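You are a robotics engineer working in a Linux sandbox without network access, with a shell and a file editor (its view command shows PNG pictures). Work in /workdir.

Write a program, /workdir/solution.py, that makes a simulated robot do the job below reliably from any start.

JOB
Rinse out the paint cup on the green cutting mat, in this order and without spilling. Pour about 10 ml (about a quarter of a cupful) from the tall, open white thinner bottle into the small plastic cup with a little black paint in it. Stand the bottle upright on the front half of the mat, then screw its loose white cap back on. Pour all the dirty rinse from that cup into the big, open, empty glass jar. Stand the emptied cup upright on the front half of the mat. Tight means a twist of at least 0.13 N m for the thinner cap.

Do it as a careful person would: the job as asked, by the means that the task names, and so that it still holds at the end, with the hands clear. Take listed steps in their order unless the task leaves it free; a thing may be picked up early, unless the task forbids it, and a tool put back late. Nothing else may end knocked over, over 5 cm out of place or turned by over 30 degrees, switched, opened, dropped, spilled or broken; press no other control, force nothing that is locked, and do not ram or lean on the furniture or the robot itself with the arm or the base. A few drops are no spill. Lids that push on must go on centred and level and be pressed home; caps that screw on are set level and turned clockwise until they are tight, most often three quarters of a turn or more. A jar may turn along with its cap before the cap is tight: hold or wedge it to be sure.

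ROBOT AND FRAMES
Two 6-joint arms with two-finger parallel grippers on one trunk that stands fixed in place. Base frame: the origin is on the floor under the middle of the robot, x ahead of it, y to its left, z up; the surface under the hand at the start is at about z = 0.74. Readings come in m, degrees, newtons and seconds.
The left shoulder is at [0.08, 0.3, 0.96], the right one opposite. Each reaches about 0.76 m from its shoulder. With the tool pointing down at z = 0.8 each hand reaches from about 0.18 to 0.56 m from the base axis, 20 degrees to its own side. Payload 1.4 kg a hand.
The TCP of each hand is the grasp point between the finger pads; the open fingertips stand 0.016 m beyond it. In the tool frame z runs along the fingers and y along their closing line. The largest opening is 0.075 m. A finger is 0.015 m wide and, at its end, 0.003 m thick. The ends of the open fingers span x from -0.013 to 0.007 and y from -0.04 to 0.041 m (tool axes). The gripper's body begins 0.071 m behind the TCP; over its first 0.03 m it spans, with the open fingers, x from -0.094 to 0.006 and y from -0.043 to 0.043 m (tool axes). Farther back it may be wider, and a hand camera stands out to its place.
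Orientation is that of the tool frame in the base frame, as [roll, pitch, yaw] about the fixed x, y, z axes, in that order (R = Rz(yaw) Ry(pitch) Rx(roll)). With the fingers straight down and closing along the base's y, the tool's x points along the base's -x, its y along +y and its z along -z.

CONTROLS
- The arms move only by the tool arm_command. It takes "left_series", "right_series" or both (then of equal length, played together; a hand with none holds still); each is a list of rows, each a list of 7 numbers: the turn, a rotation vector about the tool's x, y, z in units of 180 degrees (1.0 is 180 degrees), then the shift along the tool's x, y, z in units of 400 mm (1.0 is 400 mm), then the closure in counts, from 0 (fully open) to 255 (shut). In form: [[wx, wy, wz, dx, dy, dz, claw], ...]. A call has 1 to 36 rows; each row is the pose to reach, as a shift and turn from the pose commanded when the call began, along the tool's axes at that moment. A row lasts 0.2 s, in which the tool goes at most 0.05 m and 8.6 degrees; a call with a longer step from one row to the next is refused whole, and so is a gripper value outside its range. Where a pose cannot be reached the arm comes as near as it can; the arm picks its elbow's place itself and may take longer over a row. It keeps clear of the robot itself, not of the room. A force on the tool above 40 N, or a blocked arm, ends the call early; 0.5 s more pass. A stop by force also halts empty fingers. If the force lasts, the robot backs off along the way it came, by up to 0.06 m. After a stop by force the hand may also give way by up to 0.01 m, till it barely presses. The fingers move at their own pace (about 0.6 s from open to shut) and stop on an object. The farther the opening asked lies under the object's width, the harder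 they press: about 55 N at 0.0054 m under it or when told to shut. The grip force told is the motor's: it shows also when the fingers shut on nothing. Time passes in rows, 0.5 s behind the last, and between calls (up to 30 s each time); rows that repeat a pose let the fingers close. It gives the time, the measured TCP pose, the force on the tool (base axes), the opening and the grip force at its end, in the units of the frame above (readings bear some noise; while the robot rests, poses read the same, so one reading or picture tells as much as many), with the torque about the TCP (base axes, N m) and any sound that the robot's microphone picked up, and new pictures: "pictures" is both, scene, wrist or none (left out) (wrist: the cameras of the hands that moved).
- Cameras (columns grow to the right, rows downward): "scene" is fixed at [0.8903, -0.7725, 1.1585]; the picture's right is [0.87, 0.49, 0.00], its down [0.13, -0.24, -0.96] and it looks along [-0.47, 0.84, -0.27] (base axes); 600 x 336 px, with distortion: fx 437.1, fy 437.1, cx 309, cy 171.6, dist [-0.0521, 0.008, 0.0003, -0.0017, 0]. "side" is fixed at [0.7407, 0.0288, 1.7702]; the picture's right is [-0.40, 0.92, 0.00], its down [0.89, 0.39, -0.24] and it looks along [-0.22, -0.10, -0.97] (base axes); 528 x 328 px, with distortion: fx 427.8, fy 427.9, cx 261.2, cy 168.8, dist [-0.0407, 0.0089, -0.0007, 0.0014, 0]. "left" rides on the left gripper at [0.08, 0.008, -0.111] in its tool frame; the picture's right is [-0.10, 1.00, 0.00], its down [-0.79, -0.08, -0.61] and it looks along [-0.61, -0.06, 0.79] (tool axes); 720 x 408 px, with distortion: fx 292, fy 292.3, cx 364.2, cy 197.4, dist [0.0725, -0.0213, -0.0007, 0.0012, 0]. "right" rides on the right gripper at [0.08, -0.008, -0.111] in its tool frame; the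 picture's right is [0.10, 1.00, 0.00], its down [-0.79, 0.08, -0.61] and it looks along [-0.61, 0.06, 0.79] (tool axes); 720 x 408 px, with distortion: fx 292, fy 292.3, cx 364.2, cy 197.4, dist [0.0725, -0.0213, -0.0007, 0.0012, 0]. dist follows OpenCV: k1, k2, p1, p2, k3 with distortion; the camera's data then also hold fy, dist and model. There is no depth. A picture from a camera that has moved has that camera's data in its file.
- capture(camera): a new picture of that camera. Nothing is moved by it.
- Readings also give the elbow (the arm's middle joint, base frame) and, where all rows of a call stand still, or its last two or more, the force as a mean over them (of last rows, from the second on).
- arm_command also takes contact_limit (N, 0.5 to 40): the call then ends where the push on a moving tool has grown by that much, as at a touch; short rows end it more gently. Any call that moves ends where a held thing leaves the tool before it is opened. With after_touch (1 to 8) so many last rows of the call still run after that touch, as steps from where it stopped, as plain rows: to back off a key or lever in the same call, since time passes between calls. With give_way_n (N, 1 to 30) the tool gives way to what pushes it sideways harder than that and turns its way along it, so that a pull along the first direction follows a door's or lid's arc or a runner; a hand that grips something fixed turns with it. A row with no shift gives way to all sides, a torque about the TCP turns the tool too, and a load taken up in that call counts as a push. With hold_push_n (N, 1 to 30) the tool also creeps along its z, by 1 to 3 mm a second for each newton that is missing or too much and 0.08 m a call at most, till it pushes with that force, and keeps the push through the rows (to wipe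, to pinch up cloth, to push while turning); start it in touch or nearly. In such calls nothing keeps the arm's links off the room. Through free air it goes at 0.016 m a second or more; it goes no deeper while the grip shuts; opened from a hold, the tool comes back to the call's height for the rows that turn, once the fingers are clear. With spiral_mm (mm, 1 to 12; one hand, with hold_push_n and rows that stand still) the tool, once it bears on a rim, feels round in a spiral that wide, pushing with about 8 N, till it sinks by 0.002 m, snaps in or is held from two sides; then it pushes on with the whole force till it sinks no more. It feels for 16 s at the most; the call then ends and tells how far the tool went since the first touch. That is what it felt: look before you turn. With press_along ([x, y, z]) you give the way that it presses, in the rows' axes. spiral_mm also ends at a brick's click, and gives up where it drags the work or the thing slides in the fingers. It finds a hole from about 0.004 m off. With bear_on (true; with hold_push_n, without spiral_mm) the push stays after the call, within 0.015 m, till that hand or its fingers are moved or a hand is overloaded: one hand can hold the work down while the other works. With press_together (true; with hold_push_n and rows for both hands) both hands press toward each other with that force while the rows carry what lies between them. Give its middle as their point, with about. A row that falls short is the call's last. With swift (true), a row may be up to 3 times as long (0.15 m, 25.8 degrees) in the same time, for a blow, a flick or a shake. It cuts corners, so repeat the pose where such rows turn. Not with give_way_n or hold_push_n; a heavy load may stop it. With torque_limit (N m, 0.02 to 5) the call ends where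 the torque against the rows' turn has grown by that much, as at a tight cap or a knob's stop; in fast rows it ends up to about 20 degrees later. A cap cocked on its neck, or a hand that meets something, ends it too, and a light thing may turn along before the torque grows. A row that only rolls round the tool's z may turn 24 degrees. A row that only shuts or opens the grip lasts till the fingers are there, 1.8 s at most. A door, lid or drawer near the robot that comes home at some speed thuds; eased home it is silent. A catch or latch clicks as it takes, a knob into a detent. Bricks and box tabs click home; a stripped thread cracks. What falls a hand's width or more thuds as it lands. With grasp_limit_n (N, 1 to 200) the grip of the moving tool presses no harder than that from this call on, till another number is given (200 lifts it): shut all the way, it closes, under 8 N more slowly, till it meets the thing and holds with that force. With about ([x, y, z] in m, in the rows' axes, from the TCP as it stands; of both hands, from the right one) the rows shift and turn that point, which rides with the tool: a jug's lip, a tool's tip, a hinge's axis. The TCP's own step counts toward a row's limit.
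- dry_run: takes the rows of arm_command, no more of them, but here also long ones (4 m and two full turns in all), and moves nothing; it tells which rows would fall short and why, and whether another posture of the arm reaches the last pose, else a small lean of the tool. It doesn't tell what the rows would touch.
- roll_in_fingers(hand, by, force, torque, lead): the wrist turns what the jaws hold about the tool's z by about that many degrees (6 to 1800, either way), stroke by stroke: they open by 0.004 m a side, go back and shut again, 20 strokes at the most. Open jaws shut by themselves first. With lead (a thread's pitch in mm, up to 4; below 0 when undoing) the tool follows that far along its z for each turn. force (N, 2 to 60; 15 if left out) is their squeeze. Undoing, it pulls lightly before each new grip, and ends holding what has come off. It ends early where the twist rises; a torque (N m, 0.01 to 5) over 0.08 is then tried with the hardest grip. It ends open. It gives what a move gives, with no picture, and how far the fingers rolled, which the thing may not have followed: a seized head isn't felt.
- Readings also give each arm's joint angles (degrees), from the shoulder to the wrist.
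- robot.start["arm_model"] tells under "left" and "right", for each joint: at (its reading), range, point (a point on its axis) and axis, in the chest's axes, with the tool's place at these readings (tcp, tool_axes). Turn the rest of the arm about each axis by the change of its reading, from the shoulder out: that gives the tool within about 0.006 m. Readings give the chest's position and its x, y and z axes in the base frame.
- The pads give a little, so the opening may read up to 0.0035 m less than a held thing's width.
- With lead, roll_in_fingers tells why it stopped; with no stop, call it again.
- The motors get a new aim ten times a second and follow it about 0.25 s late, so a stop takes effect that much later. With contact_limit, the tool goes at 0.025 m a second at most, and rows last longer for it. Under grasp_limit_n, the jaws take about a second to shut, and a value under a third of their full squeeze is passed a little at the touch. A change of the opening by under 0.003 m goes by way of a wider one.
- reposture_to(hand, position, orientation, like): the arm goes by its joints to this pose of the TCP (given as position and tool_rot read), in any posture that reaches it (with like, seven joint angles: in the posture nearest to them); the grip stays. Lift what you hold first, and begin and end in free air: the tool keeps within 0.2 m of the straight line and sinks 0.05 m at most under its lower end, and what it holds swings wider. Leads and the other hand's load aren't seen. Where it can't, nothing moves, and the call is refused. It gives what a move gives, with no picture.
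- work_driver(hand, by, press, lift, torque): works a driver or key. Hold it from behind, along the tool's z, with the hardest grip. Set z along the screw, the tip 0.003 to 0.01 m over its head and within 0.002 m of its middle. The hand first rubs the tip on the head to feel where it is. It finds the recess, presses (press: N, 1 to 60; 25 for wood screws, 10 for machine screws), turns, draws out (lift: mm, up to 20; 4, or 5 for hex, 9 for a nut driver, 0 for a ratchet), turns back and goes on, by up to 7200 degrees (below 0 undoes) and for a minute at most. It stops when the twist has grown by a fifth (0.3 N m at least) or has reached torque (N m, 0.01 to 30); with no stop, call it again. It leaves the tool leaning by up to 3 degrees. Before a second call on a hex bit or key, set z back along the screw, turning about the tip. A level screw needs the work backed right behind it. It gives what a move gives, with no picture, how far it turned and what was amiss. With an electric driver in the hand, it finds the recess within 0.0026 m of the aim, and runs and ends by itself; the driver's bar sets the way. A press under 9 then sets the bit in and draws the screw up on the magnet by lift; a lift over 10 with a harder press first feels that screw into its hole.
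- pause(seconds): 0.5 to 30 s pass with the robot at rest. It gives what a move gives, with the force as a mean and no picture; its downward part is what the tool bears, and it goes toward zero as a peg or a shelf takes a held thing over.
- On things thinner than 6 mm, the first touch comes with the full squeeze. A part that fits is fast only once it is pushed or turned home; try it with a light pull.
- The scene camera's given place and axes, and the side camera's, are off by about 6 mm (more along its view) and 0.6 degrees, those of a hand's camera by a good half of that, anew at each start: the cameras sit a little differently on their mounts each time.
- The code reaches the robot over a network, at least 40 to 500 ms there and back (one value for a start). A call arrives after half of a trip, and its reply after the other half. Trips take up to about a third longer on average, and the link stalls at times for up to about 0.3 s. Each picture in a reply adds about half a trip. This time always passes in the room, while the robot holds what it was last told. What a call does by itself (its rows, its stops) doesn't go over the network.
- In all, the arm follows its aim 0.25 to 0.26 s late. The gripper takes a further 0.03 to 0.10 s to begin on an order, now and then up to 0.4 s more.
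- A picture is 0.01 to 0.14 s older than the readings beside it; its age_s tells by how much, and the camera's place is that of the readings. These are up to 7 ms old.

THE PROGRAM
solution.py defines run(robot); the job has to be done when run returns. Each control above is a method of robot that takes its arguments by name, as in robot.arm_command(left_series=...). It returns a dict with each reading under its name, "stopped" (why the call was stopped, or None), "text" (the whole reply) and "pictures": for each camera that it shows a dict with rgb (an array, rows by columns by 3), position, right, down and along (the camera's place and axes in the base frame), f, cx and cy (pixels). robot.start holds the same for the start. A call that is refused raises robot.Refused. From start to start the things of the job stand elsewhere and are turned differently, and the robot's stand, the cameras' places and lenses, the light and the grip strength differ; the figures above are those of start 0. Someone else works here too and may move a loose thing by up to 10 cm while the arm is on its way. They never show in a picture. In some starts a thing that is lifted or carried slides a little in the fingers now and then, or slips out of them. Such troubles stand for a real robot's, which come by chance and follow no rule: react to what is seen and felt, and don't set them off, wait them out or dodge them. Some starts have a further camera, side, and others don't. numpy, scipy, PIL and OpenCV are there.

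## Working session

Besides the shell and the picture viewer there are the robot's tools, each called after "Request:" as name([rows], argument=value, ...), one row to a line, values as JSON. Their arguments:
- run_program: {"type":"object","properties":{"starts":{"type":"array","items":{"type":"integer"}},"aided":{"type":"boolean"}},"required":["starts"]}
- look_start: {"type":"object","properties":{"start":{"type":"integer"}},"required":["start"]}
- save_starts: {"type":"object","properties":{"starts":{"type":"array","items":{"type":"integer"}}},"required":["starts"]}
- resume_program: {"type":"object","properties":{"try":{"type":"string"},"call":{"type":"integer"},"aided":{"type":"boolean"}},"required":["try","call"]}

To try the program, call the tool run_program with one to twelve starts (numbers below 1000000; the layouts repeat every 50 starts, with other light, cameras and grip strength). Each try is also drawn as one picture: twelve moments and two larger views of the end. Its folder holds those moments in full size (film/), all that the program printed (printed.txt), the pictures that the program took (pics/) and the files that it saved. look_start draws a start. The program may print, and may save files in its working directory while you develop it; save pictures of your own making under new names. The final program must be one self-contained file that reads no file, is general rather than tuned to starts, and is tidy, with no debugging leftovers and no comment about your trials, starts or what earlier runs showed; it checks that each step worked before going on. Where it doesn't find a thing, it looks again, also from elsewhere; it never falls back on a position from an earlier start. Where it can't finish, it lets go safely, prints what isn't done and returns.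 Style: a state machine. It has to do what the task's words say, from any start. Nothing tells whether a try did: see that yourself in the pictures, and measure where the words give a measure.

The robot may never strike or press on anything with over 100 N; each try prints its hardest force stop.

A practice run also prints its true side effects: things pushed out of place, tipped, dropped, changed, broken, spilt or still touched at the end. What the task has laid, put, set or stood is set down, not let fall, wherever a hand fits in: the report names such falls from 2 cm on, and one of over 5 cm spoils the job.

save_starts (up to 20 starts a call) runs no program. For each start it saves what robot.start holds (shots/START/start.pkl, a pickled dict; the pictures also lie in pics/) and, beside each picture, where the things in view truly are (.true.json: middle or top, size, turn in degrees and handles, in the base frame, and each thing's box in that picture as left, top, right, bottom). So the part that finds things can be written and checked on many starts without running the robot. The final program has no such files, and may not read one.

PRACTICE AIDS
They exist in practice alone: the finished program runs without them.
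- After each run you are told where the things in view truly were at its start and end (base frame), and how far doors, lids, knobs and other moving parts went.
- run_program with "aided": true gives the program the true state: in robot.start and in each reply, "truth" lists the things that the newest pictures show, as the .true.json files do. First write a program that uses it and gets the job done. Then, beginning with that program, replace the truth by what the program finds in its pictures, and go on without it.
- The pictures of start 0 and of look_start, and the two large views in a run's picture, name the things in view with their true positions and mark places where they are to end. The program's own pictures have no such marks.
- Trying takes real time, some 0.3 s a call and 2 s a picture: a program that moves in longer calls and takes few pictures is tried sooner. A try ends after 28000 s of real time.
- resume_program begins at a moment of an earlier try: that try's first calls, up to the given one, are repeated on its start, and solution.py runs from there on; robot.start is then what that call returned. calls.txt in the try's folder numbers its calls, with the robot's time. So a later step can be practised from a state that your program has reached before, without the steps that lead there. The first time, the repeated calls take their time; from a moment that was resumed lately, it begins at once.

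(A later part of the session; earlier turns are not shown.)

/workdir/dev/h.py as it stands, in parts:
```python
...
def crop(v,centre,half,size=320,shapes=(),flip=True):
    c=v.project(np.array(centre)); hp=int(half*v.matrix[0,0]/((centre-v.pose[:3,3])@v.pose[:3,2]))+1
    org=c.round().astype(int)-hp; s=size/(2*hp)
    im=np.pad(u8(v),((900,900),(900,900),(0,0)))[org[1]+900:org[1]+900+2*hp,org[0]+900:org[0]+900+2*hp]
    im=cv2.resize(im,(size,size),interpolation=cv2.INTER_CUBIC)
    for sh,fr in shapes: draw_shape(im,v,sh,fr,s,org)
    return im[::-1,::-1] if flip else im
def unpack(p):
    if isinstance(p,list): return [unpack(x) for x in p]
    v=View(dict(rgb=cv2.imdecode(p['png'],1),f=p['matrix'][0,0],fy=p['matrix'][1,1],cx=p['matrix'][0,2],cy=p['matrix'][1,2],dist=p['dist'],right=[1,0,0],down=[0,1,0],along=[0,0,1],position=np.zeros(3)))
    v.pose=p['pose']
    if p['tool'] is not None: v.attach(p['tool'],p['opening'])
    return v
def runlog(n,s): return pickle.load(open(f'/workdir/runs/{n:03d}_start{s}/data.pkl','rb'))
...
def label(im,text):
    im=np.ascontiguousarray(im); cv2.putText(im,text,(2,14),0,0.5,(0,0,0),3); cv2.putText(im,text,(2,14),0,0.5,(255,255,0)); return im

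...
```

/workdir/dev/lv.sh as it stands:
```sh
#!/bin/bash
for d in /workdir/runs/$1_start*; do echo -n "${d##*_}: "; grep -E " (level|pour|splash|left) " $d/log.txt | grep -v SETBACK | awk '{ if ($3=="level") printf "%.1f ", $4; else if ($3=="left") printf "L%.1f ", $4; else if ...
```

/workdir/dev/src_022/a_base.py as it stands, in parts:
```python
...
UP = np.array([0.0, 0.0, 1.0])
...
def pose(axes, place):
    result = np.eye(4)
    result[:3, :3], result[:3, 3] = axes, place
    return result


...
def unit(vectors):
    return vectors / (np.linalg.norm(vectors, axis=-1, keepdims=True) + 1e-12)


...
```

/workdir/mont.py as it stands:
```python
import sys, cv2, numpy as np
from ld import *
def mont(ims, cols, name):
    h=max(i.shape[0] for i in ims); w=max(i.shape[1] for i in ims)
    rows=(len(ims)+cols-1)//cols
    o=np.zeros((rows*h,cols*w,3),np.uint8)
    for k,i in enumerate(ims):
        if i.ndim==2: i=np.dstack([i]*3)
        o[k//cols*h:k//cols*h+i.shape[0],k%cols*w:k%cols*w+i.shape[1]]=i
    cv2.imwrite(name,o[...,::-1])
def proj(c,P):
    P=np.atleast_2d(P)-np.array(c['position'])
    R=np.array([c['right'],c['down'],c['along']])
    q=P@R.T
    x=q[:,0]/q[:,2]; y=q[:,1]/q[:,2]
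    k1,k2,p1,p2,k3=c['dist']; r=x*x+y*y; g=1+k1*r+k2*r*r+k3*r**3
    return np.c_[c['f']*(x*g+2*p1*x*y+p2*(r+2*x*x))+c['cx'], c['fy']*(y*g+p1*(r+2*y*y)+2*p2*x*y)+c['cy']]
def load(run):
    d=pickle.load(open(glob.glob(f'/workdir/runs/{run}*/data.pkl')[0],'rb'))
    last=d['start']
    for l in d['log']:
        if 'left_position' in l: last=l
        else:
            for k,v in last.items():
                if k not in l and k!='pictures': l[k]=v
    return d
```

```bash
cd /workdir/dev; ./lv.sh 026; cut -c1-170 ../runs/026_start421/log.txt | grep -v -E "splash|level" | sed -E 's/\[[^]]*\]$//' | head -64
```

```text
start400: L3.7 |h130 s-60 p13 r2| 4.0 [83.7]4.1 [84.0]4.1 |h130 s-60 p16 r8| 4.2 [83.9]4.1 [84.3]4.1 |h130 s-60 p19 r14| 3.8 [84.2]3.9 |h130 s-60 p22 r20| 2.2 [84.0]4.2 [84.4]1.2 |h130 s-60 p12 r4| 2.5 [83.9]2.5 [84.2]2.9 [84.6]2.8 [85.0]3.9 [85.4]5.9 [85.5]8.6 [85.6]9.6 [85.7]11.2 [85.7]12.0 [85.7]14.7 L14.8 L14.9 L0.0 
start402: L3.9 |h-116 s60 p18 r10| 3.4 [83.6]3.2 [84.0]3.3 [84.4]3.2 [84.7]3.3 [85.1]4.0 [85.5]6.5 [85.6]8.2 [85.7]11.3 [85.6]12.3 [85.6]12.4 [85.6]13.3 [85.5]14.3 L13.8 L13.8 L0.0 
start406: L3.9 |h-116 s60 p18 r11| 3.6 [83.6]3.3 [84.0]3.7 [84.4]2.7 [84.7]4.0 [85.2]4.0 [85.5]5.0 [85.7]7.0 [85.8]9.4 [85.8]11.3 [85.8]12.3 [85.8]13.9 L13.4 L13.5 L0.0 
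start411: L4.0 |h-124 s60 p18 r14| 3.2 [83.6]3.0 [84.0]3.3 [84.3]3.1 [84.7]3.2 [85.1]3.4 [85.5]4.4 [85.9]6.0 [86.0]7.0 |h-124 s60 p23 r23| 7.6 [85.7]8.4 |h-124 s60 p25 r25| |h-134 s45 p26 r11| 8.4 [85.6]8.4 [86.0]10.7 [86.0]12.0 [86.0]12.4 [86.0]13.2 [85.9]14.0 L13.4 L13.5 L0.0 
start415: L3.4 |h-129 s60 p17 r8| 3.8 [83.7]3.2 [84.0]3.5 [84.4]3.2 [84.8]2.9 [85.1]3.8 [85.6]3.3 [85.9]4.2 [86.3]5.9 [86.4]8.8 [86.5]10.2 [86.5]12.6 [86.3]12.4 [86.4]13.4 L13.4 L13.5 L0.0 
start418: L3.8 |h-136 s60 p18 r12| 3.6 [83.6]3.7 [84.0]3.4 [84.4]3.6 [84.8]3.4 [85.1]3.0 [85.5]3.8 [85.9]6.5 [86.0]7.0 [86.1]10.7 [86.1]12.9 [85.9]13.4 L13.0 L13.2 L0.0 
start421: L3.6 |h137 s-60 p18 r11| 4.0 [83.7]2.0 [83.9]4.0 [84.4]2.8 [84.7]3.3 [85.1]3.0 |h137 s-60 p22 r24| |h137 s-45 p22 r8| 2.5 [85.0]4.6 [85.2]5.0 [85.3]4.3 |h137 s-45 p27 r17| 4.4 [85.1]4.1 |h137 s-45 p31 r21| 4.3 [85.0]3.8 [85.4]4.8 [85.8]6.2 |h137 s-45 p35 r25| |h127 s-30 p36 r24| 
start433: L3.6 |h134 s-60 p18 r8| 3.6 [83.6]3.7 [84.0]3.8 [84.4]4.0 [84.8]3.2 [85.1]4.5 [85.6]6.5 [85.7]7.0 [85.8]9.2 [85.9]10.1 [86.0]11.2 [86.0]13.9 L13.8 L13.8 L0.0 
start7: L3.8 |h-135 s60 p20 r23| |h-135 s45 p20 r8| 3.9 [83.6]3.9 [84.0]3.8 [84.4]3.7 [84.8]3.2 [85.1]4.3 [85.6]5.4 [85.7]7.2 [85.8]9.7 [85.8]10.3 [86.0]11.5 [85.9]12.9 [85.8]13.8 L13.8 L13.8 L0.0 
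start8: L3.6 |h-113 s60 p19 r10| 3.6 [83.6]3.6 [84.0]3.6 [84.4]3.6 [84.8]3.6 [85.2]4.0 [85.6]6.0 [85.7]7.1 [85.8]8.9 [85.9]10.5 [85.9]13.6 L13.6 L13.6 L0.0 
0 c0 STATE first_survey 0.41
1 c4 things bottle [592.9 -16.6] cap [539.5 -89.7] cup [472.0 148.6] spare cup [476.4 -4.0] jar 
2 c8 STATE measure_paint 9.48
3 c11 confirm cup True 0.92 
4 c13 left 3.57
5 c13 STATE take_bottle 9.89
6 c16 confirm bottle True 0.77 
7 c19 confirm bottle False 0.71 
8 c21 settle [0.2 -0.8 1.6] 
9 c22 confirm bottle False 0.72 
10 c23 grasped bottle 59.80
11 c26 grip bottle 0.71 59.80 [-1.4 0.4 0.8 -0.1 -0.4 0.3] 
12 c27 STATE aim_bottle 31.67
13 c33 grip bottle 0.72 59.80 [-0.05 0.29 -0.14 -0.02 -0.04 0.06] 
14 c36 grip bottle 0.82 59.80 [0.11 -0.07 -0.24 0.00 0.13 -0.01] 
15 c36 STATE watch_cup 33.45
16 c36 pour 137.44 -59.97 18.19 10.61 3.57
17 c38 STATE pour_thinner 33.91
18 c39 confirm cup True 0.92 
20 c40 grip bottle 0.82 59.80 [-0.05 -0.01 0.06 0.00 -0.04 -0.01] 
22 c43 confirm cup True 0.92 
24 c44 grip bottle 0.82 59.80 [-0.31 0.00 -0.03 -0.00 -0.04 0.01] 
26 c47 confirm cup True 0.92 
28 c48 grip bottle 0.81 59.50 [-0.4 -0.1 1.8 0.0 -1.5 -0.1] 
30 c51 confirm cup True 0.93 
32 c52 grip bottle 0.82 59.50 [-0.30 -0.05 -0.01 -0.01 -0.12 0.01] 
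34 c55 confirm cup True 0.93 
36 c56 grip bottle 0.82 59.50 [-0.03 -0.05 -0.01 0.00 -0.02 -0.01] 
38 c59 confirm cup True 0.93 
40 c60 grip bottle 0.79 58.80 [-0.6 0.8 2.5 -0.2 -2.5 0.5] 
41 c60 STATE watch_cup 35.75
42 c60 pour 137.44 -59.79 22.43 24.28 3.57
43 c60 STATE right_bottle 36.21
44 c65 grip bottle 0.66 58.80 [-0.30 0.06 0.43 -0.02 -0.20 0.06] 
45 c65 STATE aim_bottle 36.42
46 c71 grip bottle 0.69 58.80 [0.14 0.03 -0.39 -0.01 0.06 0.02] 
47 c74 grip bottle 0.81 58.80 [0.55 -0.14 -0.48 0.05 0.16 -0.12] 
48 c74 STATE watch_cup 43.37
49 c74 pour 137.47 -45.04 22.41 8.40 3.57
50 c76 STATE pour_thinner 43.82
51 c77 confirm cup True 0.93 
53 c78 grip bottle 0.81 58.80 [-0.03 0.03 0.13 0.01 -0.05 -0.02] 
55 c81 confirm cup True 0.93 
57 c82 grip bottle 0.81 58.80 [-0.09 -0.05 0.14 -0.00 -0.02 0.00] 
59 c85 confirm cup True 0.93 
61 c86 grip bottle 0.82 58.80 [-1.3 -0.2 3.6 0.1 -2.0 -0.1] 
63 c89 confirm cup True 0.93 
65 c90 grip bottle 0.82 58.60 [-1.7 -0.6 3.8 0.1 -2.2 -0.3] 
66 c90 STATE watch_cup 45.15
67 c90 pour 137.47 -45.23 26.63 17.34 3.57
68 c92 STATE pour_thinner 45.62
69 c93 confirm cup True 0.93 
71 c94 grip bottle 0.82 58.60 [-0.15 0.01 0.19 -0.01 -0.14 0.01] 
73 c97 confirm cup True 0.93 
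75 c98 grip bottle 0.82 58.60 [-3.2 0.1 6.9 -0.0 -3.8 0.0] 
76 c98 STATE watch_cup 46.28
77 c98 pour 137.47 -45.21 30.55 21.34 3.57
78 c100 STATE pour_thinner 46.74
79 c101 confirm cup True 0.92 
81 c102 grip bottle 0.82 58.60 [-0.24 0.03 0.32 -0.00 -0.22 0.01] 
83 c105 confirm cup True 0.92 
85 c106 grip bottle 0.83 58.60 [-0.09 -0.02 0.07 -0.01 -0.05 0.02] 
87 c109 confirm cup True 0.92 
89 c110 grip bottle 0.83 58.60 [0.00 -0.03 0.07 0.01 0.01 -0.02] 
```

```bash
cd /workdir/dev; cut -c1-150 ../runs/026_start421/log.txt | grep -v -E "splash|level" | sed -E 's/\[[^]]*\]$//' | sed -n '65,92p'; cat > x.py <<'EOF'
from h import *
ims=[]
for s,idx in ((400,None),(421,None)):
    L=[l for l in runlog(26,s)['log'] if l['label']=='level']
    for l in ([L[k] for k in (0,7,8,9,10,13,15,16,18,20)] if s==400 else [L[k] for k in (0,1,2,3,6)]):
        v=unpack(l['view']); ray=l['frame'][:3,3]-v.pose[:3,3]
        ims.append(label(np.clip(crop(v,l['frame'][:3,3]+0.018*UP,0.036,256)*1.5,0,255).astype(np.uint8),'%d %.1f d%.2f e%.0f'%(s,l['args'][0],np.linalg.norm(ray),np.degrees(np.arcsin(-unit(ray)[2])))))
mont(ims,5,'/workdir/v/a.png')
EOF
rm -f ../v/a.png; python3 x.py
```

```text
91 c113 confirm cup True 0.91 
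93 c114 grip bottle 0.83 58.60 [-3.7 0.1 6.9 -0.0 -4.0 0.1] 
94 c114 STATE watch_cup 48.09
95 c114 pour 137.47 -45.20 34.85 25.02 3.57
96 c114 STATE right_bottle 48.55
97 c119 grip bottle 0.62 58.60 [-0.7 2.0 0.7 -0.6 -0.4 0.8] 
98 c119 STATE aim_bottle 48.76
99 c125 grip bottle 0.82 58.60 [0.3 -1.9 -0.4 0.5 0.1 -0.8] 
100 c125 SETBACK the right arm cannot reach so far
101 c125 STATE recover 50.00
102 c127 STATE survey 50.02
103 c136 things cap [540.1 -89.8] cup [471.8 149.1] spare cup [476.4 -3.7] jar 
104 c136 STATE aim_bottle 55.95
105 c136 STATE stand_bottle 56.53
106 c137 site bottle 
107 c140 grip bottle 0.72 58.60 [-0.77 0.06 0.84 -0.02 -0.48 0.03] 
108 c142 down [1.1 -0.7 9.8] 0.13 
109 c144 down [2.8 0.8 0.7] 0.58 
110 c146 down [2.7 1.0 -0.5] 0.62 
111 c150 confirm bottle True 0.67 
112 c152 STATE take_bottle 80.44
113 c155 confirm bottle True 0.73 
114 c158 confirm bottle False 0.66 
115 c160 settle [-0.5 0.5 2.4] 
116 c161 confirm bottle False 0.68 
117 c162 grasped bottle 58.80
118 c165 grip bottle 0.55 58.30 [34.9 -1.6 -3.1 0.2 2.5 -0.6] 
119 c167 grip bottle 0.55 58.30 [0.16 0.16 -0.32 -0.02 0.13 0.08] 
```

View /workdir/v/a.png

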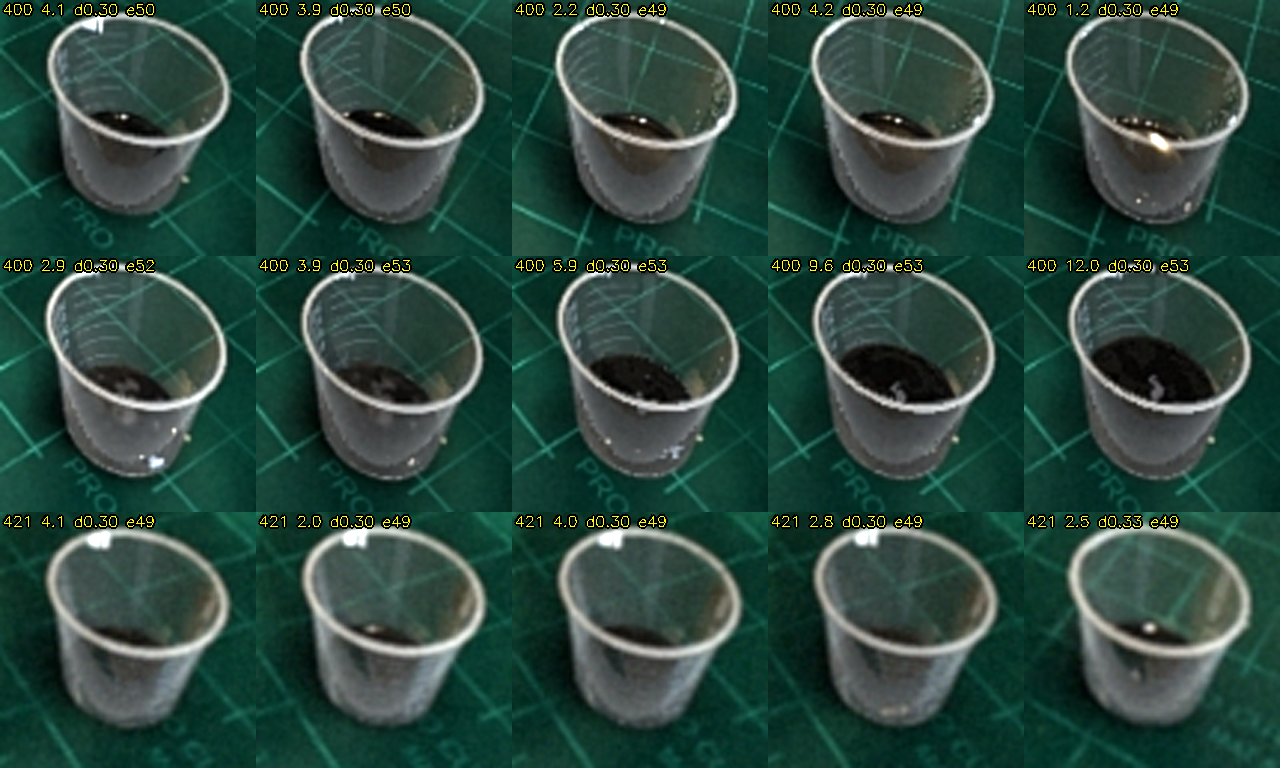

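```bash
cd /workdir/dev; cut -c1-150 ../runs/026_start421/log.txt | sed -n '119,136p'; tail -8 ../runs/026_start421/log.txt | cut -c1-150; grep -E "grip bottle" ../runs/026_start{7,400,411}/log.txt | awk '{gsub(/\[/,""); if ($11<-0.8 || $11>0.8 || $7>4) print $1,$2,$6,$7,$8,$9,$10,$11,$12}' | cut -c12-
```

```text
118 c165 grip bottle 0.55 58.30 [34.9 -1.6 -3.1 0.2 2.5 -0.6] [0.36 0.43 0.37 0.38 0.35 0.55 0.31]
119 c167 grip bottle 0.55 58.30 [0.16 0.16 -0.32 -0.02 0.13 0.08] [0.55 0.55 0.34 0.34 0.32 0.30 0.26]
120 c168 STATE aim_bottle 102.56
121 c174 grip bottle 0.57 57.60 [0.7 0.1 2.1 -0.0 -2.8 0.0] [0.57 0.58 0.58 0.37 0.33 0.30 0.29]
122 c177 grip bottle 0.66 57.60 [-17.8 -0.9 38.8 -0.1 -17.9 -0.5] [0.32 0.31 0.66 0.39 0.29 0.30 0.27]
123 c177 STATE watch_cup 106.23
124 c177 pour 127.48 -30.07 35.92 24.47 3.57
125 c177 STATE right_bottle 106.61
126 c177 SETBACK the right arm cannot reach so far
127 c177 STATE recover 106.62
128 c177 SETBACK the right arm cannot reach so far
129 c177 STATE recover 106.64
130 c177 SETBACK the right arm cannot reach so far
131 c177 STATE recover 106.66
132 c177 SETBACK the right arm cannot reach so far
133 c177 STATE recover 106.68
134 c177 SETBACK the right arm cannot reach so far
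135 c177 STATE recover 106.70
145 c177 STATE recover 106.80
146 c177 SETBACK the right arm cannot reach so far
147 c178 site bottle [524.0 96.0]
148 c181 grip bottle 0.62 57.60 [-0.64 -0.02 0.44 -0.01 -0.54 -0.00] [0.62 0.62 0.40 0.38 0.43 0.38 0.43]
149 c183 down [-2.3 -1.6 9.0] 0.33 [2.4 1.4 0.5]
150 c185 down [-0.00 0.09 0.43] 0.13 [-0.10 -0.60 0.40]
151 c187 down [1.4 1.2 -0.4] 0.26 [0.0 1.0 2.2]
152 c191 confirm bottle False 0.70 [-0.28 0.06 0.11]
_start7/log.txt:15 c38 58.50 0.2 0.1 0.9 -0.1 -1.7 0.2]
_start400/log.txt:28 c48 58.90 -1.1 1.4 6.8 -0.1 -3.3 0.5]
_start400/log.txt:42 c60 58.90 -1.3 0.1 6.1 0.0 -2.8 -0.0]
_start400/log.txt:52 c68 58.90 -2.1 -0.1 5.9 -0.0 -3.0 0.0]
_start400/log.txt:111 c154 58.90 -0.8 0.1 4.3 0.0 -2.1 0.0]
_start411/log.txt:46 c68 58.80 -1.1 0.2 4.4 -0.0 -2.1 0.1]
_start411/log.txt:54 c76 58.80 -1.0 0.2 3.4 -0.0 -1.6 0.1]
_start411/log.txt:64 c84 58.80 -2.0 0.2 5.6 -0.0 -2.8 0.0]
_start411/log.txt:70 c95 58.80 4.8 0.3 2.4 -0.0 -0.4 0.1]
_start411/log.txt:85 c110 58.80 -1.2 0.0 3.5 -0.0 -1.5 0.0]
_start411/log.txt:102 c130 58.80 -12.6 -0.1 22.7 -0.0 -11.8 0.0]
```

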